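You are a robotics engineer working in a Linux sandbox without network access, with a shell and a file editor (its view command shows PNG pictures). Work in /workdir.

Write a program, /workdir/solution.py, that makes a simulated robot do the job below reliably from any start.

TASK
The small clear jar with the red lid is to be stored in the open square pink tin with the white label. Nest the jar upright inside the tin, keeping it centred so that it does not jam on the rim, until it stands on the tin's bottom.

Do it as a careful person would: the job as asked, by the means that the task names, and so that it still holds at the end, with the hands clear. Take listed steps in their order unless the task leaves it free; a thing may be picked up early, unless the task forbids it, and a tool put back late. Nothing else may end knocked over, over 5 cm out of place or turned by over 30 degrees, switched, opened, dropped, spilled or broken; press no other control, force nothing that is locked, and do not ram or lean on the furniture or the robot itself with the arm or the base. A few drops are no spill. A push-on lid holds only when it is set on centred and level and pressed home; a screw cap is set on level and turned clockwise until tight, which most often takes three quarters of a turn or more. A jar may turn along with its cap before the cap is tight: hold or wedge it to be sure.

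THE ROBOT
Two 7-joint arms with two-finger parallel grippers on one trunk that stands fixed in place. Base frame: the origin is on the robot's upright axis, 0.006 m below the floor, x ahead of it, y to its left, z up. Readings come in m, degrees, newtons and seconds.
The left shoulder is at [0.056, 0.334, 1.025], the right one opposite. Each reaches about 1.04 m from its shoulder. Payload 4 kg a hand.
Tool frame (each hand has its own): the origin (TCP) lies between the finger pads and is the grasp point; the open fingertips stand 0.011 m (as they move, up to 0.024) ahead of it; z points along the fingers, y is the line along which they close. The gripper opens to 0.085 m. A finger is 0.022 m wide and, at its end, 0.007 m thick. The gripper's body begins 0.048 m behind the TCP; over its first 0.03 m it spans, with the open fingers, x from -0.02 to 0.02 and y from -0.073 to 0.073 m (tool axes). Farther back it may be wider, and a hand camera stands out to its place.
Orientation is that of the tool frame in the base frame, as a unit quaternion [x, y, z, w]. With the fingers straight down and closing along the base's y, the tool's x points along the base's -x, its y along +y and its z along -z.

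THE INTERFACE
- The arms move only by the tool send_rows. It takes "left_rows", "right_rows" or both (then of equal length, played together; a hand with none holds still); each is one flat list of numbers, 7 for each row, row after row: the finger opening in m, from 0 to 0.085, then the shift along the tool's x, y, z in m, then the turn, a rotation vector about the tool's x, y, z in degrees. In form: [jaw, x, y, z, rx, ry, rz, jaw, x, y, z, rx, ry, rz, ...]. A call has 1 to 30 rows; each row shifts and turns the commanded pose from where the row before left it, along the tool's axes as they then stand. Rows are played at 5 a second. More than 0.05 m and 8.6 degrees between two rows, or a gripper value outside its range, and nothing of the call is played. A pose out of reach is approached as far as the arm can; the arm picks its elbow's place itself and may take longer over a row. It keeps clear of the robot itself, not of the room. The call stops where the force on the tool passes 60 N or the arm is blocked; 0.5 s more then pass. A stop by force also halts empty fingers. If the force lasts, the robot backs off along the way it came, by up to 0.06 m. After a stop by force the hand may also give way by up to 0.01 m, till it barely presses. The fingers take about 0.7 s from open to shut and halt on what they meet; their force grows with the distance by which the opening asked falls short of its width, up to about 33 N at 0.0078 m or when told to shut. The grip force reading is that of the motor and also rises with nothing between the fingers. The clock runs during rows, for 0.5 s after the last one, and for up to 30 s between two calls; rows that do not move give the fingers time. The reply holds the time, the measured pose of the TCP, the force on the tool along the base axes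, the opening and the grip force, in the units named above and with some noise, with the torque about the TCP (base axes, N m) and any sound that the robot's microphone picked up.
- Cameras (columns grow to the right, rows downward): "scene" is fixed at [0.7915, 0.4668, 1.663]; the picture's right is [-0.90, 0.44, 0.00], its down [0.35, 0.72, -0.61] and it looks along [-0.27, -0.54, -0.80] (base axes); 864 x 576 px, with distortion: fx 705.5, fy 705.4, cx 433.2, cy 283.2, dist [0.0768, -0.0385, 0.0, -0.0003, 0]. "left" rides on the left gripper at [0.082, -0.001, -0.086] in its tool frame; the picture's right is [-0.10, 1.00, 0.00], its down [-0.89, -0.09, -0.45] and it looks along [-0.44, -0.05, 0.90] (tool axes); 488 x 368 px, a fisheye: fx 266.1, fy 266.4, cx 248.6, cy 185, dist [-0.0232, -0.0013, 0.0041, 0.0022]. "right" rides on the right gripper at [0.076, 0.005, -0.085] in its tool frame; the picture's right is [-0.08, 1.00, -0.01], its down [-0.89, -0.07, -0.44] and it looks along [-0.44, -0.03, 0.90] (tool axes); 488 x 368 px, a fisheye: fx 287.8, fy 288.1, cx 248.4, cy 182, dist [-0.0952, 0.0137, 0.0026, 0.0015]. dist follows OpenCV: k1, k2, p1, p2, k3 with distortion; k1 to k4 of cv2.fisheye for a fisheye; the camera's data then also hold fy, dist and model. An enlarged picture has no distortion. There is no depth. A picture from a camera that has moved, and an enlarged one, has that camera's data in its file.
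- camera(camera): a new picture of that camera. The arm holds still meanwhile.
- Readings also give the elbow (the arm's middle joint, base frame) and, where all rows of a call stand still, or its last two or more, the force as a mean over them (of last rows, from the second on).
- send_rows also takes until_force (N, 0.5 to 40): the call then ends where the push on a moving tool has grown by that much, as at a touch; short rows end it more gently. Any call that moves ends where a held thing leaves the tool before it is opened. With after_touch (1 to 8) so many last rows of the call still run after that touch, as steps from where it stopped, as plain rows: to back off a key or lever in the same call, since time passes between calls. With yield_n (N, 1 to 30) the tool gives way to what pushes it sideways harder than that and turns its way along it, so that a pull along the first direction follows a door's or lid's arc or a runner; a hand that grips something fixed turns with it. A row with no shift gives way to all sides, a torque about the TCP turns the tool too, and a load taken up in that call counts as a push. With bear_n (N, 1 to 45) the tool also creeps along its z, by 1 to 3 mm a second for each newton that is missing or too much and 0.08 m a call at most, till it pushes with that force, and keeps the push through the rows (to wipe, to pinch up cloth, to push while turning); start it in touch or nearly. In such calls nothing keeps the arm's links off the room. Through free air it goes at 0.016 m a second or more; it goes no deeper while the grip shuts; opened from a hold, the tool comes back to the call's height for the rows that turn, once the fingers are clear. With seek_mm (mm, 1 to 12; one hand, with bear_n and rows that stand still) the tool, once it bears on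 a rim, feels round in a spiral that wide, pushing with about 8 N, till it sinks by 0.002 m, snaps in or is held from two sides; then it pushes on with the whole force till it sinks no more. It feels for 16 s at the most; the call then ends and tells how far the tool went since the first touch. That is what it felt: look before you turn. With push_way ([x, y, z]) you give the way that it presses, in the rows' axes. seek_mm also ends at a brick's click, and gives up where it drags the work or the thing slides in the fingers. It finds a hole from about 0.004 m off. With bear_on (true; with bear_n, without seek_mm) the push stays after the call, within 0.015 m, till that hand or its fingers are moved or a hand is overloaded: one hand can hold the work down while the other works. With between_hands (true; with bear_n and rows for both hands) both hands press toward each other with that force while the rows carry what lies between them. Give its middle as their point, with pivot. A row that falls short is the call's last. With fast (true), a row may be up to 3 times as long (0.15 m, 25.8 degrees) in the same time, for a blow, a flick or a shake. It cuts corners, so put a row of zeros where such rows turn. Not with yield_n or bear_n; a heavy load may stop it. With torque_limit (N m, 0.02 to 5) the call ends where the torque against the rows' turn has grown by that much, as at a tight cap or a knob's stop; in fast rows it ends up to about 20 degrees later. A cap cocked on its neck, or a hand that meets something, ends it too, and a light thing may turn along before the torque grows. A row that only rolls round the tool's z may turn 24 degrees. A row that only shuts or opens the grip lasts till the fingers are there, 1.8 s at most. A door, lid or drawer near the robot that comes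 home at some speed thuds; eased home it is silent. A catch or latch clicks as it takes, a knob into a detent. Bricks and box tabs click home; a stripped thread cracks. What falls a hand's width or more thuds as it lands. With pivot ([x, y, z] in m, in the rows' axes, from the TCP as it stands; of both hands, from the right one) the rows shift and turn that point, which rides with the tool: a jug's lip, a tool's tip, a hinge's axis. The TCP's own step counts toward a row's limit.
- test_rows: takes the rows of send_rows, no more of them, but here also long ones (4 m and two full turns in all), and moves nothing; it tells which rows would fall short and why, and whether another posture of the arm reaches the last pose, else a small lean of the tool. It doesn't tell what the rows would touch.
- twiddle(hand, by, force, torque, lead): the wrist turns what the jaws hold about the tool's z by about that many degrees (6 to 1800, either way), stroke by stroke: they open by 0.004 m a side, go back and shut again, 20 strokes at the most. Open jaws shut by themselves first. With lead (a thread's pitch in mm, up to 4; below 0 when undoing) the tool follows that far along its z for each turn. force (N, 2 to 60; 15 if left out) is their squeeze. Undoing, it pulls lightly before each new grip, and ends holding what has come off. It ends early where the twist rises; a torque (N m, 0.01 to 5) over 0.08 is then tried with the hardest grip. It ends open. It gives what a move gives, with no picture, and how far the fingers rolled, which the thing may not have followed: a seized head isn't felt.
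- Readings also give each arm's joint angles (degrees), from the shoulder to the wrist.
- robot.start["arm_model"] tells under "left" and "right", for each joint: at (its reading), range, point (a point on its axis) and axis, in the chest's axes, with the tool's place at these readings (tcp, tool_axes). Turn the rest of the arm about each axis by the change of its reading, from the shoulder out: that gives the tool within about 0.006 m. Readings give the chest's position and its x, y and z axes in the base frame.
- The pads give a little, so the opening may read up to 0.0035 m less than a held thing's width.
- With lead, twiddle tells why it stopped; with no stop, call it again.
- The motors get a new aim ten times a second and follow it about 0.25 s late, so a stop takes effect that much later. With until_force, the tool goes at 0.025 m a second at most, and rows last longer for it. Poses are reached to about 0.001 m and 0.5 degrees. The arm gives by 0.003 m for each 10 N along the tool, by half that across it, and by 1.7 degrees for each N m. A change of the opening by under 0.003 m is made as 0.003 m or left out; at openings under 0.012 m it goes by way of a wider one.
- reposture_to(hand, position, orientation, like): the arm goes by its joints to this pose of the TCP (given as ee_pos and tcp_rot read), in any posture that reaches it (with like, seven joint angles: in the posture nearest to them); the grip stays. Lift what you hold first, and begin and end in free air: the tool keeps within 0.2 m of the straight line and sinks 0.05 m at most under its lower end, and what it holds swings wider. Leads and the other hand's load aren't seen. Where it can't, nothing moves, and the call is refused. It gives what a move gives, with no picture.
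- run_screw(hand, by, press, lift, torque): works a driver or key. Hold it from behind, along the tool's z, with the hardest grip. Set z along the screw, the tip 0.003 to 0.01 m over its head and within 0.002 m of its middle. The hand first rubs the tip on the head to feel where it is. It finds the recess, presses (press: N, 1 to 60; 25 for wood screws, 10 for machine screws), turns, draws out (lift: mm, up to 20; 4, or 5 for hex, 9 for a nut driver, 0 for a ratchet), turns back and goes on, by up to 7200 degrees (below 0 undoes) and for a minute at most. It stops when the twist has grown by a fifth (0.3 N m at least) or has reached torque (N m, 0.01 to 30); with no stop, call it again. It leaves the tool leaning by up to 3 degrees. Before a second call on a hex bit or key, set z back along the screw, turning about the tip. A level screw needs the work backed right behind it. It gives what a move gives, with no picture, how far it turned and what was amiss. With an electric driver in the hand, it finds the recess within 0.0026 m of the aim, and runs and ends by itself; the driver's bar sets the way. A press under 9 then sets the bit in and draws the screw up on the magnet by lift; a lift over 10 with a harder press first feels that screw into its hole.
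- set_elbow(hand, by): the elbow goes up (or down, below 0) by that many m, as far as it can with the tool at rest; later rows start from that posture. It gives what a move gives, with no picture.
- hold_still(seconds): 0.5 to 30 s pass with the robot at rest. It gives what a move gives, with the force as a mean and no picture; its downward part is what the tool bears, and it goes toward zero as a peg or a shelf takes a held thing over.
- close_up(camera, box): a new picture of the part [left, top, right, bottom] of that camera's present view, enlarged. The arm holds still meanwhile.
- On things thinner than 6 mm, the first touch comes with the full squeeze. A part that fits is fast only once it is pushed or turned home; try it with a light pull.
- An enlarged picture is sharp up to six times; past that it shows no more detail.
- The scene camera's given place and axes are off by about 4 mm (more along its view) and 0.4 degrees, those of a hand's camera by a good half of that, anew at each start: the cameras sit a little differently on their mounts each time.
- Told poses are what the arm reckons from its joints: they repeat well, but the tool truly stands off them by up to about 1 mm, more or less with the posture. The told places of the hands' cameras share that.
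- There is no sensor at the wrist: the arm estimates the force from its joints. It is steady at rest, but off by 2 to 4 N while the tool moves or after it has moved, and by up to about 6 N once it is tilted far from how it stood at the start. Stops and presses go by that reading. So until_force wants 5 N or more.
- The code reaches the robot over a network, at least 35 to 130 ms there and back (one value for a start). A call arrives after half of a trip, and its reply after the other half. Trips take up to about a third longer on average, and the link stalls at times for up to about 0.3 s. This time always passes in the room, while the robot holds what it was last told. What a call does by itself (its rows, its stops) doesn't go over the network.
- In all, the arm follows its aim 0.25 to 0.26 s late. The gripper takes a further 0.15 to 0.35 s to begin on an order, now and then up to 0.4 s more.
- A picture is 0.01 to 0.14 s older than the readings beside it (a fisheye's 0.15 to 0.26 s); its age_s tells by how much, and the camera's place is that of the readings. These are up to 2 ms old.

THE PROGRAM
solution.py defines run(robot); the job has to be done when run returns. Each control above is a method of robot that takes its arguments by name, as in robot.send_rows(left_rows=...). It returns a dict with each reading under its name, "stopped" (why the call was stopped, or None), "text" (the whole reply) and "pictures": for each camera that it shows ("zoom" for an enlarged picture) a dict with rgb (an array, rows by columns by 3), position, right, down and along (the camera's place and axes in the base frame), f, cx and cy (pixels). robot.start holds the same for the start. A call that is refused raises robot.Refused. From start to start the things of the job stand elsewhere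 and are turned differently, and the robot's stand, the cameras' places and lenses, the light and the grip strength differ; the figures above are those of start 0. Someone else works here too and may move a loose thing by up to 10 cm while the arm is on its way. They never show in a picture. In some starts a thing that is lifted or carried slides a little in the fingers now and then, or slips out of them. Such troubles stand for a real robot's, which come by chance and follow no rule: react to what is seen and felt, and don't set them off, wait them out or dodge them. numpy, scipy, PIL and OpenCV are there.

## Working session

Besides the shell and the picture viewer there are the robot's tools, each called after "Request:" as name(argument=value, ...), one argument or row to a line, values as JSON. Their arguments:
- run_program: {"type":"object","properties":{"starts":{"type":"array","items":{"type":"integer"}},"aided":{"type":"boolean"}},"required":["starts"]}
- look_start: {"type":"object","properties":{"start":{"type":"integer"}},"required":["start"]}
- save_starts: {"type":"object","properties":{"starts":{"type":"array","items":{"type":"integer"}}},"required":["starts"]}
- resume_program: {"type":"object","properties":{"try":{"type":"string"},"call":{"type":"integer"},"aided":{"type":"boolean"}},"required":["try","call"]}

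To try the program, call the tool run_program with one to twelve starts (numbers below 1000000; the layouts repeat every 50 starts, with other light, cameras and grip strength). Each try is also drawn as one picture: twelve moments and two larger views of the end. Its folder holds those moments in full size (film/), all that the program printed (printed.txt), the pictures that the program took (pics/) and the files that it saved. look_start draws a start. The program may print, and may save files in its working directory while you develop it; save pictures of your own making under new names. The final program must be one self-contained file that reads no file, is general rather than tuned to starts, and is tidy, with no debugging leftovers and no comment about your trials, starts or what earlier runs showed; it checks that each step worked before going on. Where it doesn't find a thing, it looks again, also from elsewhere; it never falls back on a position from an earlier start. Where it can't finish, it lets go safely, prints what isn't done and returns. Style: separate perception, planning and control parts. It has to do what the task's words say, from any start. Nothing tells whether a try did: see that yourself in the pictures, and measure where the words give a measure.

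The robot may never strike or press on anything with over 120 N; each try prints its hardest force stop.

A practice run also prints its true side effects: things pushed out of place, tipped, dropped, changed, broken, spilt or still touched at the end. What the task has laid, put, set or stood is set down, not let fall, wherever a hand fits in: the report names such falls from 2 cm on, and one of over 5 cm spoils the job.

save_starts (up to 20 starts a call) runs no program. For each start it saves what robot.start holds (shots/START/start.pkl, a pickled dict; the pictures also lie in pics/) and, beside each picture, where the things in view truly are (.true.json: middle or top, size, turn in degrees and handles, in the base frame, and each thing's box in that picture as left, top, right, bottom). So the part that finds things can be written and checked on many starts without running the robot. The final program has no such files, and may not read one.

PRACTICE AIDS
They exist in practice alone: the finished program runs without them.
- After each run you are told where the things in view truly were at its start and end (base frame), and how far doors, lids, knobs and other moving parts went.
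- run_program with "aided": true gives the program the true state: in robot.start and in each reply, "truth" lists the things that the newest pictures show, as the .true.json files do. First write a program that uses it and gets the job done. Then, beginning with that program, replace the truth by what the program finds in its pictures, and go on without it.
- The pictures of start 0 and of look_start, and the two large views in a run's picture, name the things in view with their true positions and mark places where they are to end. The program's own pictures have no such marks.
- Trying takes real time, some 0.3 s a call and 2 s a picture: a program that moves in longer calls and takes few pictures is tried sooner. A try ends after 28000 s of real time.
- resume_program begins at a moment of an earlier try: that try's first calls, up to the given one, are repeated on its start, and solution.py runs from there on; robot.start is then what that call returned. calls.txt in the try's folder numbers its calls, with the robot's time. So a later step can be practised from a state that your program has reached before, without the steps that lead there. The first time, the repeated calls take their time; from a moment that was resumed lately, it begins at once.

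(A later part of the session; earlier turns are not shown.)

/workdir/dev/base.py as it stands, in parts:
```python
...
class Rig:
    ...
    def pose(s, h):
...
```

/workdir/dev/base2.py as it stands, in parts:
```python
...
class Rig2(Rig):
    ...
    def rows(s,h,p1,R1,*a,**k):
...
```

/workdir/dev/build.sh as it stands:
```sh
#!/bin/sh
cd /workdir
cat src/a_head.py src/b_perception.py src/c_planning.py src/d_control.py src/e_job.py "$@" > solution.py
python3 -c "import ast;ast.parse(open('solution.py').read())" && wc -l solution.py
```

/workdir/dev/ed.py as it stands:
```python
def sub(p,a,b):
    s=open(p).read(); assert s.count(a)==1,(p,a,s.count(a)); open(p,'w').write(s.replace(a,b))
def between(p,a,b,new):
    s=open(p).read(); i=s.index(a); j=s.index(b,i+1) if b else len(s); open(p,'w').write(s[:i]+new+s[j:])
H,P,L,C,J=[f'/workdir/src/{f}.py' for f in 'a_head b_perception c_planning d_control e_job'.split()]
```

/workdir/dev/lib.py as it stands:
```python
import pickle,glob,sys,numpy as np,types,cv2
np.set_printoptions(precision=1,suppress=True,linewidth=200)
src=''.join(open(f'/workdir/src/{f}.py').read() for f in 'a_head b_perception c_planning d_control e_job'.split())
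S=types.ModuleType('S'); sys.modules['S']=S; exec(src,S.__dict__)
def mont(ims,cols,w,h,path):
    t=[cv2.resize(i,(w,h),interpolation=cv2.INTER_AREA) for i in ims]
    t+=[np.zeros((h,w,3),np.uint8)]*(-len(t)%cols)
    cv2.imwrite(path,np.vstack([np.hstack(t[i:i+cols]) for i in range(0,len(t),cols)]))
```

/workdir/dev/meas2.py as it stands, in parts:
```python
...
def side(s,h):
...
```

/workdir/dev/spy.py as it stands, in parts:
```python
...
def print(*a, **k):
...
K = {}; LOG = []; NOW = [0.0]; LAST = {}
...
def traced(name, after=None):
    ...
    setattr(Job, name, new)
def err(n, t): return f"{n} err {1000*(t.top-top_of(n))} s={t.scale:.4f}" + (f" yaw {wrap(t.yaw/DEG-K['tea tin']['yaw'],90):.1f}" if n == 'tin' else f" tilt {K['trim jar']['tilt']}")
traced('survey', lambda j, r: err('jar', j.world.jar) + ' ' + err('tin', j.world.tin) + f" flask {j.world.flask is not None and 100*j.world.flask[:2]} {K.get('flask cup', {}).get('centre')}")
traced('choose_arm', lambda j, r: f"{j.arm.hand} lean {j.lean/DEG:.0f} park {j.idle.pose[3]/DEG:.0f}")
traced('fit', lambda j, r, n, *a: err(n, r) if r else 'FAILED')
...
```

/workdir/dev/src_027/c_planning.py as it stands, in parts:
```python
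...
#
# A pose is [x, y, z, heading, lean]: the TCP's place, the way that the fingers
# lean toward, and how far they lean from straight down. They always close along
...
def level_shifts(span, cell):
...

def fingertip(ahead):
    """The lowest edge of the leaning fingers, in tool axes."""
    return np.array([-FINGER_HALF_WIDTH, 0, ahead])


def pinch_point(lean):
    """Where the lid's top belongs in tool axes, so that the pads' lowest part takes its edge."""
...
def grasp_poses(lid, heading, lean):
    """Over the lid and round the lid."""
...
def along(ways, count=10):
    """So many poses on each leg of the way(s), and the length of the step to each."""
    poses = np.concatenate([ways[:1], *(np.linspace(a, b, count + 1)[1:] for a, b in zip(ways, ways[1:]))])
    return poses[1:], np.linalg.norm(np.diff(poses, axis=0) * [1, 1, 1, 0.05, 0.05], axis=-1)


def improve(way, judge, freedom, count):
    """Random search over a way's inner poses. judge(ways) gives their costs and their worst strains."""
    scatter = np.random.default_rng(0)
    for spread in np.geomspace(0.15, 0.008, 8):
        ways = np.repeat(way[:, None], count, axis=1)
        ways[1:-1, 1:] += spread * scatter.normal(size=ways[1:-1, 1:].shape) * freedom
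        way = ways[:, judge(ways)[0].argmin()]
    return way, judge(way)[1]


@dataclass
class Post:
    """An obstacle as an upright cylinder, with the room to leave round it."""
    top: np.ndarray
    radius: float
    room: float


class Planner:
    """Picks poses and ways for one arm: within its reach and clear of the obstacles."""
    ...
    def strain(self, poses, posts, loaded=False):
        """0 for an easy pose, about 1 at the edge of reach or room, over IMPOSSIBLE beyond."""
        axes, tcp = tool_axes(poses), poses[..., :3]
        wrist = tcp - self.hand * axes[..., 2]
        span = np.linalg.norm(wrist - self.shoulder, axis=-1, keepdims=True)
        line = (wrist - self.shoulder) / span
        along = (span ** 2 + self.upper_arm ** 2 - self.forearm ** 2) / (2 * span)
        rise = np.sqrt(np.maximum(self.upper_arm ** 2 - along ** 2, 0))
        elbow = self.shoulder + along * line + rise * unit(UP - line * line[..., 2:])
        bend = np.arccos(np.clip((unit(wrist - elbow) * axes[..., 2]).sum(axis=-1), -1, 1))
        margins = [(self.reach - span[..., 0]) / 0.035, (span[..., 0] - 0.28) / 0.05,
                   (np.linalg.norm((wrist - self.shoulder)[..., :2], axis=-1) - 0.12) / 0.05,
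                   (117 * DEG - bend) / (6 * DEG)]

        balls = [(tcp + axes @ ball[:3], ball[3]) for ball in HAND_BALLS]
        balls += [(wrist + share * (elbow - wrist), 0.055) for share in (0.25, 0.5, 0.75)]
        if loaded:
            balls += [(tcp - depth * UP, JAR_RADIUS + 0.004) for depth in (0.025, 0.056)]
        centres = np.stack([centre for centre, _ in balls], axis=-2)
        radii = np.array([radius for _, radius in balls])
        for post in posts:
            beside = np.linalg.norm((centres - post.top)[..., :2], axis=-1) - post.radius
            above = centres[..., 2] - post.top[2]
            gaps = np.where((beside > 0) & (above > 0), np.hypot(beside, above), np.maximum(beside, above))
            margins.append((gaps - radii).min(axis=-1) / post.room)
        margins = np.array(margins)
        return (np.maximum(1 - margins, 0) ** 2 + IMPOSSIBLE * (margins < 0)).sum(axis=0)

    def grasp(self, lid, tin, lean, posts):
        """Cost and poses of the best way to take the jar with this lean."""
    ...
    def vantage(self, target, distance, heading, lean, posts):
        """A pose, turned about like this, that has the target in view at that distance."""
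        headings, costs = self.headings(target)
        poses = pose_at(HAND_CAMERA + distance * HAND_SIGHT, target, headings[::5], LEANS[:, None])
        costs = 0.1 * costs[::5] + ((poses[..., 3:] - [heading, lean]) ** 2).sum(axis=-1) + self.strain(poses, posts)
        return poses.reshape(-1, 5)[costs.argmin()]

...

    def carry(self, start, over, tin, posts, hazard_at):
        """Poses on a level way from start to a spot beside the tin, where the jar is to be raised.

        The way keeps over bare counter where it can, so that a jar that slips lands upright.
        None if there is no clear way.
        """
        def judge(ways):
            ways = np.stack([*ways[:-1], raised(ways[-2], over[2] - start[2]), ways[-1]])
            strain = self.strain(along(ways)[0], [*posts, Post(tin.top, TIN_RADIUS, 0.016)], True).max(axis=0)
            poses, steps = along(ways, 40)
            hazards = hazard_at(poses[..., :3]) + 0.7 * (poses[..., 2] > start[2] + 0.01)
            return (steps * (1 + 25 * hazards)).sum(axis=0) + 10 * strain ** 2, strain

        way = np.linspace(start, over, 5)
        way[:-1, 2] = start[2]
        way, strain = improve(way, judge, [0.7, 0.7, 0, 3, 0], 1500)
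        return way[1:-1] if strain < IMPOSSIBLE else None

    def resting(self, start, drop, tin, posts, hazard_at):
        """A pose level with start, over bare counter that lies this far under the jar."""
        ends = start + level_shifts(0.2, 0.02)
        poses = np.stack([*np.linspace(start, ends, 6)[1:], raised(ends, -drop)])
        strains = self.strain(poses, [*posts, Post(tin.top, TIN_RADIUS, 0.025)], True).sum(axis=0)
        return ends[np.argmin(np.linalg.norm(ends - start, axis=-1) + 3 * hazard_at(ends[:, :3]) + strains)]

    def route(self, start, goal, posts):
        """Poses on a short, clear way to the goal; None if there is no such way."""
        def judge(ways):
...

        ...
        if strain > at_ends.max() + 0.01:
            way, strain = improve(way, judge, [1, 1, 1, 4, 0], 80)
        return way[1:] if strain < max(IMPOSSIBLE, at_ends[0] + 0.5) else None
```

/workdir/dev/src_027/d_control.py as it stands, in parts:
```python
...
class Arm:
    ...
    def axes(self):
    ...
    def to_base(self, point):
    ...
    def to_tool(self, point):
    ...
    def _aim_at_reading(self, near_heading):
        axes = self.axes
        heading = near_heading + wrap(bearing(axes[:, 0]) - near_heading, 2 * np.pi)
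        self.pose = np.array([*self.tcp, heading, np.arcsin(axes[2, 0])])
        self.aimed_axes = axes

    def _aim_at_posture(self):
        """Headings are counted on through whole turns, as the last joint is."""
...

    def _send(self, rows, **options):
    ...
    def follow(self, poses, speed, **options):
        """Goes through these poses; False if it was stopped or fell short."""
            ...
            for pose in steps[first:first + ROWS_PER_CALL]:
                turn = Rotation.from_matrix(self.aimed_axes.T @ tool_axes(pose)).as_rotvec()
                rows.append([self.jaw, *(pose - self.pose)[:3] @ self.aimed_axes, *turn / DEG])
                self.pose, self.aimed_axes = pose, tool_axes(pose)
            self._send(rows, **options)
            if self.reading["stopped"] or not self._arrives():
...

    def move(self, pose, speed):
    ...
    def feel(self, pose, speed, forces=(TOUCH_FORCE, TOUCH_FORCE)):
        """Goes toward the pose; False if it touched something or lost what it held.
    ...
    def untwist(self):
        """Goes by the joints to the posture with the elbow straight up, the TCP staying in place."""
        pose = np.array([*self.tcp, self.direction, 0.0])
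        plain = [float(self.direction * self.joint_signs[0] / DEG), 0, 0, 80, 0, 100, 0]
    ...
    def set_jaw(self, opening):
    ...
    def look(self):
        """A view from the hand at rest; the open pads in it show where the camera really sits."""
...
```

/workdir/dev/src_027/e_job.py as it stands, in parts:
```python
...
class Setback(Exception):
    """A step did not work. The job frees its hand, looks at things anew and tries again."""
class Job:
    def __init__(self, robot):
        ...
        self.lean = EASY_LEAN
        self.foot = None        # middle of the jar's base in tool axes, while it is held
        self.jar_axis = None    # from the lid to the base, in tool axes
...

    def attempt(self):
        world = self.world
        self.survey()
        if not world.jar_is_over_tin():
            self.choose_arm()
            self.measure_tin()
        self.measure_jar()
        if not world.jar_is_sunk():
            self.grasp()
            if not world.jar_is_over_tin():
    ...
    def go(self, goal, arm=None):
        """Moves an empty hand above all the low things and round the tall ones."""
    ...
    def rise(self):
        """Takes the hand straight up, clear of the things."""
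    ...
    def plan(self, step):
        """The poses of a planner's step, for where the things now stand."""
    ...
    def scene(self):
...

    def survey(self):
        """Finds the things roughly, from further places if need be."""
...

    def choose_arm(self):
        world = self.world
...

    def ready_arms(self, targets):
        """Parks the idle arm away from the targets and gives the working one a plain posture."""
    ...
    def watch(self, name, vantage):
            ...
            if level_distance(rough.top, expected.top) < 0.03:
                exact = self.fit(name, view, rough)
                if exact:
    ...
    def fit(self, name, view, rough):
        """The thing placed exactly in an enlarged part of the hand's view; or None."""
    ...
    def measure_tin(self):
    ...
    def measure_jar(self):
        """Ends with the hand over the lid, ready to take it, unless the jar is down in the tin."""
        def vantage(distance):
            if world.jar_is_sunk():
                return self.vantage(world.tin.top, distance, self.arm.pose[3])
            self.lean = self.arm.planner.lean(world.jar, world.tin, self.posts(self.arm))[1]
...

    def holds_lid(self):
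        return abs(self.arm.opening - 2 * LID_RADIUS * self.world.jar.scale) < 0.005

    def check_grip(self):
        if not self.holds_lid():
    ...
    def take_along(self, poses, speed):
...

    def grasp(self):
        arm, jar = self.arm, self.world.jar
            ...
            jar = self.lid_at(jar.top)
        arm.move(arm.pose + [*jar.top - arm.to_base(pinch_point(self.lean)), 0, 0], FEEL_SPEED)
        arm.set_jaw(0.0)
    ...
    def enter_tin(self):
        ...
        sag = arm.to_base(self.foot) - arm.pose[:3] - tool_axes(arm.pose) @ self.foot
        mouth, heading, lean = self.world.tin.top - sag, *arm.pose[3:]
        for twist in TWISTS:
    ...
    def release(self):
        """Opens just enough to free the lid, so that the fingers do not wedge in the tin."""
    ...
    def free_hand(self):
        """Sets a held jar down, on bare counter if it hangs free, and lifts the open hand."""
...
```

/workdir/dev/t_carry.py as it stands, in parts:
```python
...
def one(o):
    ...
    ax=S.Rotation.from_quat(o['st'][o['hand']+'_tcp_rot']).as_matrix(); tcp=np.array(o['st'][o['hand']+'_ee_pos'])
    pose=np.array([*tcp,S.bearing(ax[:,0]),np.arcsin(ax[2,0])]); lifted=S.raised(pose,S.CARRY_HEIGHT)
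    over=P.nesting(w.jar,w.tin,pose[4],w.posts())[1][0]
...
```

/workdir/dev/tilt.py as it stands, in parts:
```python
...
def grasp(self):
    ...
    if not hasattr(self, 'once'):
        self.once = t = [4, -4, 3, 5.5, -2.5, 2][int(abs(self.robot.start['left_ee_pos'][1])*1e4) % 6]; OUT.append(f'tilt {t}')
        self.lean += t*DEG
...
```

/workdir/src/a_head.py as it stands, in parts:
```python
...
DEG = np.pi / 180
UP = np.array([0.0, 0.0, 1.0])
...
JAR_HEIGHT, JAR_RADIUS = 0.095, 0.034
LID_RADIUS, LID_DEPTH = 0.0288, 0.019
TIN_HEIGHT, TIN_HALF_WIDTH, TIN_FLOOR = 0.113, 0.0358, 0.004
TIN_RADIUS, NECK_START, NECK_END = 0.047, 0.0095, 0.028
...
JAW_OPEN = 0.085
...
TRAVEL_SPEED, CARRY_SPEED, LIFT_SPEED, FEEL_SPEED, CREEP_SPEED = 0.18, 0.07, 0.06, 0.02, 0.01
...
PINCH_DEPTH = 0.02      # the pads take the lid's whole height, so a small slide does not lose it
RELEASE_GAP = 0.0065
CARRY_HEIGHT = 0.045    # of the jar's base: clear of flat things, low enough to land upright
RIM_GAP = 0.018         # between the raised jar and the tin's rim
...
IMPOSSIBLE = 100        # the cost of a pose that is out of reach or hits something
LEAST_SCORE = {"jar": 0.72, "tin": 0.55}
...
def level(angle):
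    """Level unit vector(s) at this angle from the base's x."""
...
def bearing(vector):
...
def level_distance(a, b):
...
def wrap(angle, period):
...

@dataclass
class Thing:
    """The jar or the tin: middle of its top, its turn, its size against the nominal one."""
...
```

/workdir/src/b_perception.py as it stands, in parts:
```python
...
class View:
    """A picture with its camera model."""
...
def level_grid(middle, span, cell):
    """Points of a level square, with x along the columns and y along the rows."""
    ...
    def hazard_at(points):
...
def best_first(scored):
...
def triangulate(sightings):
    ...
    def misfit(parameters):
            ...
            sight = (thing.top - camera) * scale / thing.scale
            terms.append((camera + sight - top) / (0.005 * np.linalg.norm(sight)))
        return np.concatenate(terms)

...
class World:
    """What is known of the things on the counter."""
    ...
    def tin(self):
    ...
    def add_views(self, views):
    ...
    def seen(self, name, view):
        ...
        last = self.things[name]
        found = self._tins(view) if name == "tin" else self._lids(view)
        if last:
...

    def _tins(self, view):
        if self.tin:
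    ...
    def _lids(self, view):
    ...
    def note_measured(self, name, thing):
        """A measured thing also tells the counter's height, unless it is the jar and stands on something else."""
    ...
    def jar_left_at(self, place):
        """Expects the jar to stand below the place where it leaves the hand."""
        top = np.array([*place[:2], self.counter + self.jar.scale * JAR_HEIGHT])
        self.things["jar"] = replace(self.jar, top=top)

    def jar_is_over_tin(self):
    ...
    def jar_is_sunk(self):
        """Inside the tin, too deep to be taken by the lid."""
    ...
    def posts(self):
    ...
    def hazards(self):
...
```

```bash
cd /workdir/dev && python3 - <<'E'
from ed import *
# --- head
sub(H,"RELEASE_GAP = 0.0065\n","BODY_GRIP = 0.042       # below the lid's top, where a lying jar is taken\nRELEASE_GAP = 0.0065\n")
# --- perception
sub(P,"""            terms.append((camera + sight - top) / (0.005 * np.linalg.norm(sight)))
""","""            error = (0.02 if thing.lying else 0.005) * np.linalg.norm(sight)
            terms += [(camera + sight - top) / error, (thing.axis - last.axis) / 0.1]
""")
between(P,"        found = self._tins(view) if","    def _tins(",'''        ranked = []
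        for score, thing in self._tins(view) if name == "tin" else self._lids(view):
            if last:
                moved = level_distance(thing.top, last.top)
                if score > LEAST_SCORE[name] and moved < (0.3 if thing.lying else 0.15):
                    ranked.append((score - moved, replace(thing, scale=last.scale)))
            else:
                score -= 0.1 * sum(level_distance(thing.top, place) < 0.04 for place in self.doubted[name])
                if score > LEAST_SCORE[name]:
                    ranked.append((score, thing))
        return best_first(ranked)[0][1] if ranked else None

''')
sub(P,"replace(self.jar, top=top)","Thing(top, scale=self.jar.scale)")
# --- planning
between(L,"# A pose is","def fingertip",'''# A pose is [x, y, z, heading, lean, roll]: the TCP's place, the way that the
# fingers lean toward, how far they lean from straight down, and a sideways turn
# about the heading. Without roll they close along a level line; with a positive
# lean the camera is on their upper side. Poses may come in arrays.
# ---------------------------------------------------------------------------

def tool_axes(poses):
    """The tool's x, y and z as columns."""
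    ahead, lean, roll = level(poses[..., 3]), poses[..., 4:5], poses[..., 5:]
    up = UP * np.cos(roll) + np.cross(ahead, UP) * np.sin(roll)
    x = ahead * np.cos(lean) + up * np.sin(lean)
    z = ahead * np.sin(lean) - up * np.cos(lean)
    return np.stack([x, np.cross(z, x), z], axis=-1)


def pose_at(point, target, heading, lean, roll=0.0):
    """The pose that brings a point of the tool to the target."""
    poses = np.stack(np.broadcast_arrays(*target, heading, lean, roll), axis=-1).astype(float)
    return shifted(poses, -tool_axes(poses) @ point)


def shifted(poses, shifts):
    return poses + np.concatenate([shifts, np.zeros_like(shifts)], axis=-1)


def raised(poses, rise):
    return shifted(poses, rise * UP)


''')
sub(L,"[1, 1, 1, 0.05, 0.05]","np.repeat([1, 0.05], 3)")
between(L,"def improve(","@dataclass",'''def improve(way, judge, freedom, count):
    """Random search, as far as each number of the way is free. judge(ways) gives their costs and worst strains."""
    scatter = np.random.default_rng(0)
    for spread in np.geomspace(0.15, 0.008, 8):
        ways = np.repeat(way[:, None], count, axis=1)
        ways[:, 1:] += spread * scatter.normal(size=ways[:, 1:].shape) * np.array(freedom)[:, None]
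        way = ways[:, judge(ways)[0].argmin()]
    return way, judge(way)[1]


def strain_of(margins):
    """Sums up margins: each costs nothing above 1, about 1 near 0, and over IMPOSSIBLE below 0."""
    margins = np.array(margins)
    return (np.maximum(1 - margins, 0) ** 2 + IMPOSSIBLE * (margins < 0)).sum(axis=0)


''')
sub(L,"""        margins = np.array(margins)
        return (np.maximum(1 - margins, 0) ** 2 + IMPOSSIBLE * (margins < 0)).sum(axis=0)

    def grasp""","""        return strain_of(margins)

    def grasp""")
sub(L,"poses[..., 3:] - [heading, lean]","poses[..., 3:5] - [heading, lean]")
sub(L,"poses.reshape(-1, 5)","poses.reshape(-1, 6)")
sub(L,"[0.7, 0.7, 0, 3, 0], 1500","np.outer([0, 1, 1, 1, 0], [0.7, 0.7, 0, 3, 0, 0]), 1500")
sub(L,"[1, 1, 1, 4, 0], 80","np.outer([0, 1, 1, 0], [1, 1, 1, 4, 0, 0]), 80")
sub(L,"start + level_shifts(0.2, 0.02)","shifted(start, level_grid(0.0, 0.2, 0.02).reshape(-1, 3))")
sub(L,"    def route(",'''    def righting(self, jar, tin, posts, hazard_at):
        """Cost and poses of a way to stand the lying jar up: round its body, lifted, turned, and down again.

        The hand pitches by about a quarter turn. Some tilt may be left, from which the jar settles by itself.
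        """
        def poses_of(grips):
            x, y, z, *angles = np.moveaxis(grips, -1, 0)
            pick, put = pose_at(np.array([0, 0, 0.009]), (x, y, z), *angles)
            return np.stack([pick, raised(pick, 0.06), raised(put, 0.04), put])

        def judge(sense, grips):
            poses, steps = along(poses_of(grips), 5)
            strains = self.strain(poses, [*posts, Post(tin.top, TIN_RADIUS, 0.03)], True)
            off_middle = np.abs(grips[..., 3:] - [outward, 22 * DEG, 0]) / ([140, 60, 22] * np.array(DEG))
            tilt = np.abs(sense * (grips[1, ..., 4] - grips[0, ..., 4]) - 90 * DEG) / (20 * DEG)
            strain = strains.max(axis=0) + strain_of(2 * (1 - np.array([*off_middle[0].T, *off_middle[1].T, tilt])))
            spot = 10 * hazard_at(grips[1, ..., :3]) + steps.sum(axis=0)
            return strain + strains.mean(axis=0) + spot + 0.1 * tilt, strain

        outward = bearing(jar.top - self.shoulder)
        lying = jar.top - BODY_GRIP * jar.axis
        standing = lying + (JAR_HEIGHT - BODY_GRIP - JAR_RADIUS) * UP
        plans = []
        for sense in (1, -1):
            heading = outward + wrap(bearing(sense * jar.axis) - outward, 2 * np.pi)
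            grips = np.array([[*lying, heading, (22 - 45 * sense) * DEG, 0],
                              [*standing, heading, (22 + 45 * sense) * DEG, 0]])
            grips, strain = improve(grips, partial(judge, sense), [[0, 0, 0, 0, 1.5, 1.5], [0.4, 0.4, 0, 6, 1.5, 0]], 1500)
            plans.append((strain, poses_of(grips)))
        return min(plans, key=lambda plan: plan[0])

    def route(''')
# --- control
between(C,"        axes = self.axes\n","    def _aim_at_posture",'''        x, y, z = self.axes.T
        heading = near_heading + wrap(bearing(y) + np.pi / 2 - near_heading, 2 * np.pi)
        self.pose = np.array([*self.tcp, heading, np.arctan2(x[2], -z[2]), -np.arcsin(y[2])])

''')
between(C,"                turn = Rotation.from_matrix(self.aimed_axes","            self._send(rows, **options)",'''                axes = tool_axes(self.pose)
                turn = Rotation.from_matrix(axes.T @ tool_axes(pose)).as_rotvec()
                rows.append([self.jaw, *(pose - self.pose)[:3] @ axes, *turn / DEG])
                self.pose = pose
''')
sub(C,"self.direction, 0.0])","self.direction, 0.0, 0.0])")
# --- job
between(J,"    def attempt(","        if not world.jar_is_sunk():",'''    def attempt(self):
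        world = self.world
        self.locate()
        if world.jar.lying:
            self.stand_up()
            self.locate()
            if world.jar.lying:
                raise Setback("the jar lies on its side")
''')
sub(J,"    def survey(self):",'''    def locate(self):
        self.survey()
        if not self.world.jar_is_over_tin():
            self.lean = self.choose_arm(Planner.lean)[1]
            self.measure_tin()
        self.measure_jar()

    def survey(self):''')
between(J,"    def choose_arm(","    def ready_arms(",'''    def choose_arm(self, step):
        """Readies the arm for which a planner's step costs less, and returns what the step gives for it."""
        world = self.world
        plans = {arm: step(arm.planner, world.jar, world.tin, world.posts()) for arm in (self.arm, self.idle)}
        if plans[self.idle][0] < plans[self.arm][0]:
            self.arm, self.idle = self.idle, self.arm
        self.ready_arms([world.jar.top, world.tin.top])
        return plans[self.arm]

''')
sub(J,"exact = self.fit(name, view, rough)","exact = rough if rough.lying else self.fit(name, view, rough)")
sub(J,"""            if world.jar_is_sunk():
                return self.vantage(world.tin.top, distance, self.arm.pose[3])""","""            if world.jar_is_sunk() or world.jar.lying:
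                return self.vantage(np.array([*world.jar.top[:2], world.tin.top[2]]), distance, self.arm.pose[3])""")
sub(J,"unless the jar is down in the tin.","unless the jar lies or is down in the tin.")
between(J,"    def holds_lid(","    def check_grip(",'''    def take_hold(self, radius, foot):
        """Shuts the fingers on a part of the jar with this nominal radius."""
        self.width, self.foot, self.aloft = 2 * radius * self.world.jar.scale, foot, False
        self.arm.set_jaw(0.0)
        self.check_grip()

    def holds_jar(self):
        return abs(self.arm.opening - self.width) < 0.005

''')
s=open(J).read().replace('holds_lid','holds_jar'); open(J,'w').write(s)
sub(J,"        self.foot = None        # middle","        self.width = None       # of the jar, where it is held\n        self.foot = None        # middle")
between(J,"        arm.move(arm.pose + [*jar.top","    def carry(",'''        arm.move(shifted(arm.pose, jar.top - arm.to_base(pinch_point(self.lean))), FEEL_SPEED)
        self.jar_axis = -jar.scale * JAR_HEIGHT * UP @ arm.axes
        self.take_hold(LID_RADIUS, pinch_point(self.lean) + self.jar_axis)

''')
sub(J,"    def grasp(self):",'''    def stand_up(self):
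        """Takes a jar that has fallen over by its body, and sets it upright on bare counter."""
        cost, (pick, *way, put) = self.choose_arm(partial(Planner.righting, hazard_at=self.world.hazards()))
        if cost >= IMPOSSIBLE:
            raise Setback("the jar lies where no hand can stand it up")
        arm, jar = self.arm, self.world.jar
        self.go(raised(pick, TIN_HEIGHT))
        if not arm.feel(pick, FEEL_SPEED):
            raise Setback("the fingers did not get round the lying jar")
        self.take_hold(JAR_RADIUS, arm.to_tool(jar.top - JAR_HEIGHT * jar.axis))
        self.take_along(way, CARRY_SPEED)
        arm.feel(raised(put, -0.01), CREEP_SPEED)
        self.release()
        self.rise()

    def grasp(self):''')
sub(J,"- sag, *arm.pose[3:]","- sag, *arm.pose[3:5]")
E
sed -i 's/pose=np.array(\[\*tcp,S.bearing(ax\[:,0\]),np.arcsin(ax\[2,0\])\])/pose=np.array([*tcp,S.bearing(ax[:,0]),np.arcsin(ax[2,0]),0])/' t_carry.py; python3 t_carry.py; python3 t_plan.py > /tmp/plan_b.txt; diff /tmp/plan_a.txt /tmp/plan_b.txt
cat > t_right.py <<'E'
from lib import *
import time
from multiprocessing import Pool
D=pickle.load(open('carries.pkl','rb'))
def top(t): return np.array([*t['centre'][:2], t['foot_top_z'][1]])
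def one(i):
    o=D[i]; K=o['K']; start=pickle.load(open(f"../shots/{o['n']%50}/start.pkl",'rb')); rng=np.random.default_rng(i)
    w=S.World(); w.note_measured('tin',S.Thing(top(K['tea tin']),K['tea tin']['yaw']*S.DEG)); w.things['jar']=S.Thing(top(K['trim jar']))
    w.add_views([S.View(p) for p in o['views']]); hz=w.hazards()
    while True:
        a=rng.uniform(0,2*np.pi); c=np.array([*K['sponge']['centre'][:2],w.counter+.034])+.14*S.level(a)+rng.normal(size=3)*[.03,.03,0]
        if hz(c)<.5 and S.level_distance(c,w.tin.top)>.095 and S.level_distance(c,K['flask cup']['centre'])>.095: break
    jar=S.Thing(c+.0475*S.level(a),a,lying=True); t0=time.process_time(); R=[]
    for h in('left','right'):
        P=S.Planner(start,h); cost,p=P.righting(jar,w.tin,w.posts(),hz); out=S.bearing(jar.top-P.shoulder)
        R.append((cost,f"{o['n']} {h[0]} d {S.level_distance(c,P.shoulder):.2f} phi {S.wrap(a-out,2*np.pi)/S.DEG:.0f} cost {cost:.1f} pick {np.round((p[0,3:]-[out,0,0])/S.DEG)} put {np.round((p[3,3:5]-[out,0])/S.DEG)} moved {100*S.level_distance(p[0],p[3]):.0f} hz {hz(p[3,:3]):.2f} tin {100*S.level_distance(c,w.tin.top):.0f} fl {100*S.level_distance(c,K['flask cup']['centre']):.0f}"))
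    return min(R)+(time.process_time()-t0,)
if __name__=='__main__':
    R=sorted(Pool(2).map(one,range(len(D)))); print('\n'.join(r[1] for r in R[:40:3]+R[40:])); print(np.mean([r[0]<100 for r in R]),max(r[2] for r in R))
E
python3 t_right.py
```

```text
danger share 0.037 mean danger 16 len 430 cases 14 / 72 flask gaps [ 8.6 13.2 14.4 25.1 28.4 28.7] lid [105.3 115.5 115.5 115.6] strain [0.3 0.3 0.6 0.8] time 2.760649317000002
5,6c5,6
< 4 r c=0.4(0.1,0.2) lean 33 hj 0 ht -43 od 0 dj 0.83   other 0.5
< 5 r c=0.2(0.1,0.1) lean 24 hj -20 ht 30 od 0 dj 0.65   other 0.3
---
> 4 r c=0.4(0.0,0.2) lean 33 hj 0 ht -43 od 0 dj 0.83   other 0.5
> 5 r c=0.2(0.1,0.1) lean 24 hj -19 ht 30 od 0 dj 0.65   other 0.3
11c11
< 10 r c=0.1(0.0,0.0) lean 30 hj -5 ht -6 od -0 dj 0.70   other 2.5
---
> 10 r c=0.1(0.0,0.0) lean 30 hj -4 ht -6 od -0 dj 0.70   other 2.4
23c23
< 22 l c=0.6(0.1,0.2) lean 39 hj 4 ht -38 od 1 dj 0.86   other 1.4
---
> 22 l c=0.6(0.1,0.2) lean 39 hj 3 ht -38 od 1 dj 0.86   other 1.4
28c28
< 27 r c=0.1(0.0,0.0) lean 33 hj 0 ht -10 od -0 dj 0.83   other 0.5
---
> 27 r c=0.2(0.0,0.0) lean 33 hj 0 ht -10 od -0 dj 0.83   other 0.5
160 l d 0.55 phi -152 cost 0.2 pick [28. 61.  7.] put [ 28. -18.] moved 2 hz 0.00 tin 33 fl 24
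172 l d 0.63 phi 115 cost 0.2 pick [-65.  61.   4.] put [-71. -18.] moved 1 hz 0.00 tin 28 fl 30
161 l d 0.63 phi 128 cost 0.2 pick [-52.  62.  -9.] put [-71. -17.] moved 13 hz 0.01 tin 33 fl 29
5 l d 0.43 phi -53 cost 0.2 pick [-53. -18.  -1.] put [-33.  61.] moved 7 hz 0.00 tin 22 fl 26
200 r d 0.67 phi -124 cost 0.2 pick [56. 61. -6.] put [ 78. -18.] moved 7 hz 0.00 tin 12 fl 39
179 l d 0.60 phi 79 cost 0.2 pick [ 79. -18.   5.] put [70. 61.] moved 0 hz 0.00 tin 24 fl 19
209 l d 0.69 phi 88 cost 0.3 pick [ 88. -18. -10.] put [70. 62.] moved 0 hz 0.00 tin 44 fl 20
109 l d 0.61 phi 134 cost 0.3 pick [-46.  63.   1.] put [-87. -17.] moved 6 hz 0.00 tin 33 fl 26
171 r d 0.56 phi 49 cost 0.3 pick [ 49. -19. -10.] put [27. 61.] moved 4 hz 0.13 tin 31 fl 14
164 l d 0.68 phi 96 cost 0.4 pick [ 96. -18. -11.] put [63. 62.] moved 1 hz 0.02 tin 22 fl 26
3 l d 0.72 phi 78 cost 0.4 pick [ 78. -13. -15.] put [60. 65.] moved 1 hz 0.00 tin 20 fl 20
107 r d 0.77 phi -105 cost 0.5 pick [ 75.  57. -15.] put [ 78. -22.] moved 27 hz 0.00 tin 19 fl 19
160 l d 0.75 phi 80 cost 0.7 pick [ 80. -12. -17.] put [57. 67.] moved 2 hz 0.02 tin 26 fl 22
163 l d 0.75 phi 81 cost 0.7 pick [ 81. -12. -17.] put [56. 66.] moved 3 hz 0.00 tin 25 fl 17
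12 l d 0.77 phi 104 cost 0.7 pick [-76.  58.  16.] put [-93. -21.] moved 11 hz 0.02 tin 33 fl 17
164 l d 0.74 phi 68 cost 0.8 pick [ 68.  -7. -17.] put [42. 71.] moved 1 hz 0.00 tin 24 fl 20
215 l d 0.57 phi 126 cost 0.9 pick [126. -16. -12.] put [71. 63.] moved 4 hz 0.00 tin 38 fl 15
7 l d 0.71 phi 54 cost 0.9 pick [ 54.  -6. -16.] put [16. 72.] moved 5 hz 0.03 tin 25 fl 13
169 l d 0.76 phi -74 cost 1.4 pick [-74.  -8.  19.] put [-9. 70.] moved 1 hz 0.02 tin 12 fl 24
154 r d 0.61 phi -141 cost 1.5 pick [ 39.  57. -15.] put [ 97. -22.] moved 7 hz 0.05 tin 11 fl 36
17 l d 0.75 phi -82 cost 1.5 pick [-82. -14.  17.] put [ 7. 65.] moved 5 hz 0.03 tin 11 fl 33
151 r d 0.80 phi -88 cost 1.6 pick [-88. -12.  22.] put [-37.  67.] moved 11 hz 0.03 tin 19 fl 22
206 r d 0.78 phi -75 cost 1.6 pick [-75.  -4.  21.] put [-44.  73.] moved 2 hz 0.01 tin 14 fl 31
23 r d 0.76 phi -52 cost 1.7 pick [-52.   6.  18.] put [-49.  82.] moved 2 hz 0.00 tin 19 fl 13
153 l d 0.77 phi 57 cost 1.8 pick [ 57.   6. -19.] put [20. 82.] moved 2 hz 0.00 tin 14 fl 18
176 r d 0.80 phi -90 cost 1.9 pick [-90.  -9.  22.] put [-7. 70.] moved 12 hz 0.03 tin 17 fl 28
4 r d 0.75 phi -70 cost 2.0 pick [-70.   6.  14.] put [-70.  82.] moved 8 hz 0.05 tin 12 fl 23
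23 l d 0.73 phi 28 cost 2.4 pick [ 28.   6. -17.] put [-20.  82.] moved 4 hz 0.07 tin 33 fl 10
167 l d 0.80 phi -45 cost 3.0 pick [-45.  10.  22.] put [-30.  82.] moved 6 hz 0.06 tin 11 fl 23
164 r d 0.80 phi -55 cost 3.0 pick [-55.   7.  22.] put [44. 82.] moved 10 hz 0.00 tin 13 fl 29
7 l d 0.80 phi -38 cost 4.0 pick [-38.  11.  22.] put [-7. 82.] moved 4 hz 0.00 tin 10 fl 19
151 l d 0.79 phi 8 cost 102.8 pick [ 8. 24. -4.] put [ 2. 99.] moved 2 hz 0.00 tin 25 fl 14
173 r d 0.73 phi -87 cost 103.1 pick [-87. -28.  14.] put [-7. 59.] moved 13 hz 0.00 tin 10 fl 17
163 l d 0.80 phi 14 cost 103.2 pick [ 14.  25. -13.] put [ -5. 100.] moved 2 hz 0.00 tin 25 fl 12
212 l d 0.83 phi 66 cost 104.2 pick [ 66.   9. -26.] put [36. 82.] moved 6 hz 0.00 tin 34 fl 13
17 l d 0.82 phi -55 cost 104.3 pick [-55.  25.  18.] put [-29.  99.] moved 10 hz 0.02 tin 10 fl 23
113 r d 0.79 phi -100 cost 104.4 pick [-100.    4.   20.] put [43. 78.] moved 11 hz 0.00 tin 12 fl 25
151 r d 0.86 phi -56 cost 105.4 pick [-56.  11.  29.] put [-24.  82.] moved 2 hz 0.00 tin 25 fl 17
102 r d 0.81 phi -17 cost 105.7 pick [-17.  20.  14.] put [ 3. 82.] moved 5 hz 0.00 tin 14 fl 16
176 l d 0.84 phi 32 cost 105.8 pick [ 32.  19. -22.] put [ 7. 82.] moved 18 hz 0.00 tin 37 fl 12
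215 l d 0.82 phi 3 cost 106.8 pick [ 3. 24. -5.] put [30. 82.] moved 4 hz 0.00 tin 18 fl 33
159 l d 0.83 phi -5 cost 107.3 pick [-5. 25. 13.] put [-1. 82.] moved 12 hz 0.00 tin 27 fl 15
166 l d 0.90 phi 40 cost 114.5 pick [ 40.  12. -22.] put [-9. 82.] moved 6 hz 0.00 tin 34 fl 10
218 r d 0.91 phi -70 cost 127.8 pick [-70. -17.  22.] put [15. 74.] moved 17 hz 0.06 tin 13 fl 24
17 l d 0.92 phi 0 cost 134.5 pick [ 0. 12. -3.] put [-10.  82.] moved 7 hz 0.00 tin 22 fl 13
218 l d 0.89 phi 33 cost 135.2 pick [33. 12.  3.] put [-22.  82.] moved 3 hz 0.02 tin 23 fl 11
0.7916666666666666 2.7641073759999983
```

```bash
cd /workdir/dev && cat > lay.py <<'E'

# ---- development injection: lay the jar on its side first ----
def lying_err(j):
    t = j.world.jar; return f"lying={t.lying} yaw {t.yaw/DEG:.0f} centre err {1000*(t.top-.0475*t.axis-K['trim jar']['centre'])} q={j.arm.joints/DEG}"
traced('locate', lambda j, r: lying_err(j))
traced('take_hold', lambda j, r, *a: f"o={j.arm.opening} pose {j.arm.pose[3:]/DEG} q={j.arm.joints/DEG}")
_release = Job.release
def release(self):
    self.arm.look(); self.scene(); print(f"      before release tilt {K['trim jar']['tilt']} z {1000*(K['trim jar']['centre'][2]-K['tea tin']['foot_top_z'][0]):.0f} pose {self.arm.pose[3:]/DEG} q={self.arm.joints/DEG}"); _release(self)
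Job.release = release
def stood(j, r):
    j.scene(); OUT.append(f"STOOD {K['trim jar']['tilt']}"); return f"tilt {K['trim jar']['tilt']}"
traced('stand_up', stood)
_run = Job.run
def lay(self):
    rng = np.random.default_rng(int(1e4*abs(self.robot.start['left_ee_pos'][0]))); w = self.world
    for _ in range(3):
        try:
            self.locate(); arm = self.arm; hz = w.hazards(); posts = [*self.posts(arm), Post(w.tin.top, TIN_RADIUS, .04)]
            for i in range(20000):
                a = rng.uniform(0, 2*np.pi); d = rng.normal(size=3)*[1, 1, 0]*(0 if i < 100 else .03+i/40000); p = w.jar.top+d; e = p+.09*level(a)
                g = grasp_poses(replace(w.jar, top=p), arm.pose[3], self.lean)[1]
                if max(hz(p)*(i >= 100), hz(e), hz(p+.13*level(a))/3) < .03+i/50000 and min(level_distance(e, w.tin.top), level_distance(e, w.flask)) > .14 and min(level_distance(e, x.planner.shoulder) for x in (arm, self.idle)) < .8 and arm.planner.strain(np.array([*np.linspace(arm.pose, g, 6), shifted(g, .05*level(a)), shifted(g, -.06*level(a))]), posts, True).max() < 2: break
            print('lay', i, d, a/DEG)
            if i >= 100:
                self.grasp(); self.take_along([raised(arm.pose, .045), raised(g, .045)], CARRY_SPEED); arm.feel(raised(g, -.003), FEEL_SPEED); self.release()
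            arm.set_jaw(0.03); b = shifted(g, -.065*level(a))
            arm.follow([raised(b, .06), b], LIFT_SPEED); arm.follow([shifted(g, .045*level(a))], .1); self.rise(); arm.set_jaw(JAW_OPEN)
            w.jar_left_at(p); self.scene(); OUT.append(f"LAID {K['trim jar']['tilt']}"); break
        except Setback as e:
            print('prelude', e); self.free_hand()
    _run(self)
Job.run = lay
E
python3 - <<'E'
from ed import *
sub('spy.py',"traced('choose_arm', lambda j, r: ","traced('choose_arm', lambda j, r, s: ")
sub('spy.py',"lean {j.lean/DEG:.0f} park","cost {r[0]:.1f} park")
E
cd .. && sh dev/build.sh dev/spy.py dev/lay.py
```

```text
1433 solution.py
```

Request:
run_program(
  starts=[252,255,258,262,271,275],
  aided=true,
)

```text
start 252: the program ran to its end; ended at 126 s after 101 calls; force stops 0; side effects: none; picture: runs/028_start252/film.png
truly, at the start (base frame, m): trim jar middle [0.582, 0.175, 0.85], turned -136.0 degrees; tea tin middle [0.76, -0.157, 0.859], turned 44.0 degrees; flask cup middle [0.738, 0.118, 1.034], turned 54.0 degrees
truly, at the end (base frame, m): trim jar middle [0.764, -0.157, 0.854], turned 142.0 degrees; tea tin middle [0.764, -0.157, 0.859], turned 43.0 degrees; sponge middle [0.697, -0.062, 0.819]; flask cup middle [0.738, 0.118, 1.034], turned 54.0 degrees; vacuum flask middle [0.738, 0.118, 0.929], turned 54.0 degrees; lid middle [0.945, -0.103, 0.811], turned 101.0 degrees; teaspoon middle [0.882, -0.333, 0.81], turned 6.0 degrees; tap spout middle [0.529, 0.783, 1.133], turned to 0.0 degrees (shut 0.0, open 60.0); enamel mug middle [1.013, 0.121, 0.842], turned 132.0 degrees
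truly, parts that move: tap spout turns from 0 (shut) to 60 (open) degrees: 0 at the start, 0 to 0 on the way, 0 at the end
** t=40.5 trim jar moved [-23. -80.   0.] since t=38.6 | LAID 0 | Done: the jar stands upright on the tin's bottom.

start 255: the program ran to its end; ended at 133 s after 118 calls; force stops 0; side effects: none; picture: runs/028_start255/film.png
truly, at the start (base frame, m): trim jar middle [0.4, 0.223, 0.849], turned 122.0 degrees; tea tin middle [0.438, -0.202, 0.858], turned 95.0 degrees; flask cup middle [0.506, 0.147, 1.034], turned -14.0 degrees; vacuum flask middle [0.506, 0.147, 0.928], turned -14.0 degrees; lid middle [0.552, -0.19, 0.811], turned -55.0 degrees; sponge middle [0.351, 0.061, 0.818]; teaspoon middle [0.368, -0.348, 0.809], turned -26.0 degrees; kettle lid middle [0.679, -0.417, 1.016], turned to -0.0 degrees (shut 0.0, open 82.0); enamel mug middle [0.702, -0.196, 0.842], turned 141.0 degrees; enamel mug middle [0.778, -0.037, 0.842], turned 8.0 degrees
truly, at the end (base frame, m): trim jar middle [0.438, -0.204, 0.853], turned 102.0 degrees; tea tin middle [0.438, -0.204, 0.858], turned 94.0 degrees; teaspoon middle [0.368, -0.348, 0.809], turned -26.0 degrees; lid middle [0.552, -0.19, 0.811], turned -55.0 degrees; kettle lid middle [0.679, -0.417, 1.016], turned to -0.0 degrees (shut 0.0, open 82.0); sponge middle [0.351, 0.061, 0.818]; enamel mug middle [0.702, -0.196, 0.842], turned 141.0 degrees; kettle middle [0.689, -0.443, 0.916], turned -69.0 degrees; kettle switch middle [0.607, -0.5, 0.84], turned to 0.0 degrees (shut 0.0, open 14.0); kettle base middle [0.677, -0.413, 0.813], turned -69.0 degrees; flask cup middle [0.506, 0.147, 1.034], turned -14.0 degrees; lunch box lid middle [0.447,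 -0.609, 0.869], turned to -0.0 degrees (shut 0.0, open 105.0); vacuum flask middle [0.506, 0.147, 0.928], turned -14.0 degrees; lunch box middle [0.449, -0.608, 0.823], turned -56.0 degrees
truly, parts that move: kettle lid turns from 0 (shut) to 82 (open) degrees: -0 at the start, -0 to -0 on the way, -0 at the end; kettle switch turns from 0 (shut) to 14 (open) degrees: 0 at the start, 0 to 0 on the way, 0 at the end; lunch box lid turns from 0 (shut) to 105 (open) degrees: -0 at the start, -0 to -0 on the way, -0 at the end
** t=41.7 trim jar moved [-74. -35.   0.] since t=39.9 | LAID 0 | Done: the jar stands upright on the tin's bottom.

start 258: the program ran to its end; ended at 165 s after 147 calls; force stops 0; side effects: none; picture: runs/028_start258/film.png
truly, at the start (base frame, m): trim jar middle [0.539, 0.108, 0.847], turned -69.0 degrees; tea tin middle [0.695, -0.112, 0.856], turned 138.0 degrees; flask cup middle [0.739, 0.064, 1.032], turned -42.0 degrees; sponge middle [0.646, -0.018, 0.816]
truly, at the end (base frame, m): trim jar middle [0.692, -0.112, 0.851], turned -102.0 degrees; tea tin middle [0.692, -0.112, 0.856], turned 141.0 degrees; flask cup middle [0.739, 0.064, 1.032], turned -42.0 degrees; sponge middle [0.646, -0.018, 0.816]; vacuum flask middle [0.739, 0.064, 0.926], turned -42.0 degrees; lid middle [0.815, -0.292, 0.809], turned 24.0 degrees; enamel mug middle [0.974, -0.026, 0.84], turned 86.0 degrees; teaspoon middle [0.65, -0.477, 0.807], turned 16.0 degrees; enamel mug middle [1.021, -0.164, 0.84], turned 174.0 degrees
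** t=34.4 trim jar moved [60.  6.  0.] since t=30.9 | LAID 0 | Done: the jar stands upright on the tin's bottom.

start 262: the program ran to its end; ended at 406 s after 377 calls; force stops 0; side effects: none; picture: runs/028_start262/film.png
truly, at the start (base frame, m): trim jar middle [0.725, 0.236, 0.84], turned 69.0 degrees; tea tin middle [0.736, -0.204, 0.849], turned 99.0 degrees
truly, at the end (base frame, m): trim jar middle [0.736, -0.207, 0.844], turned 73.0 degrees; tea tin middle [0.736, -0.207, 0.849], turned 100.0 degrees; teaspoon middle [0.764, -0.365, 0.8], turned -27.0 degrees; lid middle [0.917, -0.24, 0.802], turned -16.0 degrees; sponge middle [0.789, -0.013, 0.809]; lunch box lid middle [0.81, -0.618, 0.86], turned to -0.0 degrees (shut 0.0, open 105.0); enamel mug middle [1.092, -0.155, 0.833], turned 90.0 degrees; lunch box middle [0.811, -0.62, 0.814], turned -145.0 degrees; kettle switch middle [0.967, -0.551, 0.831], turned to 0.0 degrees (shut 0.0, open 14.0); kettle middle [1.052, -0.499, 0.906], turned -73.0 degrees
truly, parts that move: kettle lid turns from 0 (shut) to 82 (open) degrees: -0 at the start, -0 to -0 on the way, -0 at the end; lunch box lid turns from 0 (shut) to 105 (open) degrees: -0 at the start, -0 to -0 on the way, -0 at the end; kettle switch turns from 0 (shut) to 14 (open) degrees: 0 at the start, 0 to 0 on the way, 0 at the end
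** t=44.8 trim jar moved [ 68. -75.   0.] since t=43.1 | LAID 0 | 91s find_foot:the lid is not where it belongs at t h=46 r=95 | 135s carry:the jar is not in the fingers. h=45 r=94 | 177s carry:the jar is not in the fingers. h=45 r=96 | 218s carry:the jar is not in the fingers. h=45 r=96 | 260s carry:the jar is not in the fingers. h=46 r=92 | 315s carry:the jar is not in the fingers. h=44 r=99 | Done: the jar stands upright on the tin's bottom.

start 271: the program ran to its end; ended at 152 s after 123 calls; force stops 0; side effects: none; picture: runs/028_start271/film.png
truly, at the start (base frame, m): trim jar middle [0.362, 0.16, 0.854], turned -139.0 degrees; tea tin middle [0.49, -0.162, 0.863], turned 140.0 degrees; flask cup middle [0.518, 0.09, 1.038], turned -12.0 degrees; vacuum flask middle [0.518, 0.09, 0.933], turned -12.0 degrees; sponge middle [0.414, 0.025, 0.823]; teaspoon middle [0.386, -0.344, 0.814], turned -8.0 degrees; lid middle [0.57, -0.319, 0.815], turned -49.0 degrees; enamel mug middle [0.799, -0.061, 0.846], turned 24.0 degrees
truly, at the end (base frame, m): trim jar middle [0.49, -0.16, 0.858], turned 170.0 degrees; tea tin middle [0.49, -0.16, 0.863], turned 143.0 degrees; teaspoon middle [0.386, -0.344, 0.814], turned -8.0 degrees; lid middle [0.57, -0.319, 0.815], turned -49.0 degrees; flask cup middle [0.518, 0.09, 1.038], turned -12.0 degrees; sponge middle [0.414, 0.025, 0.823]; vacuum flask middle [0.518, 0.09, 0.933], turned -12.0 degrees; enamel mug middle [0.793, -0.226, 0.846], turned 117.0 degrees; enamel mug middle [0.799, -0.061, 0.846], turned 24.0 degrees
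truly, parts that move: kettle lid turns from 0 (shut) to 82 (open) degrees: -0 at the start, -0 to -0 on the way, -0 at the end
LAID 0 | Done: the jar stands upright on the tin's bottom.

start 275: the program ran to its end; ended at 118 s after 96 calls; force stops 0; side effects: none; picture: runs/028_start275/film.png
truly, at the start (base frame, m): trim jar middle [0.487, 0.089, 0.847], turned 130.0 degrees; tea tin middle [0.549, -0.094, 0.856], turned 123.0 degrees; flask cup middle [0.652, 0.01, 1.032], turned -23.0 degrees; sponge middle [0.433, -0.141, 0.816]; vacuum flask middle [0.652, 0.01, 0.926], turned -23.0 degrees
truly, at the end (base frame, m): trim jar middle [0.549, -0.094, 0.851], turned 151.0 degrees; tea tin middle [0.549, -0.094, 0.856], turned 123.0 degrees; flask cup middle [0.652, 0.01, 1.032], turned -23.0 degrees; vacuum flask middle [0.652, 0.01, 0.926], turned -23.0 degrees; sponge middle [0.433, -0.141, 0.816]; enamel mug middle [0.808, -0.015, 0.84], turned 3.0 degrees; lid middle [0.69, -0.351, 0.809], turned 14.0 degrees; enamel mug middle [0.831, -0.152, 0.84], turned 110.0 degrees; teaspoon middle [0.586, -0.475, 0.807], turned 26.0 degrees; enamel mug middle [0.835, -0.303, 0.84], turned 109.0 degrees
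** t=45.2 trim jar moved [-54. -21.   0.] since t=42.2 | ** t=47.0 trim jar moved [-4. -6.  0.] since t=45.2 | LAID 0 | Done: the jar stands upright on the tin's bottom.
```

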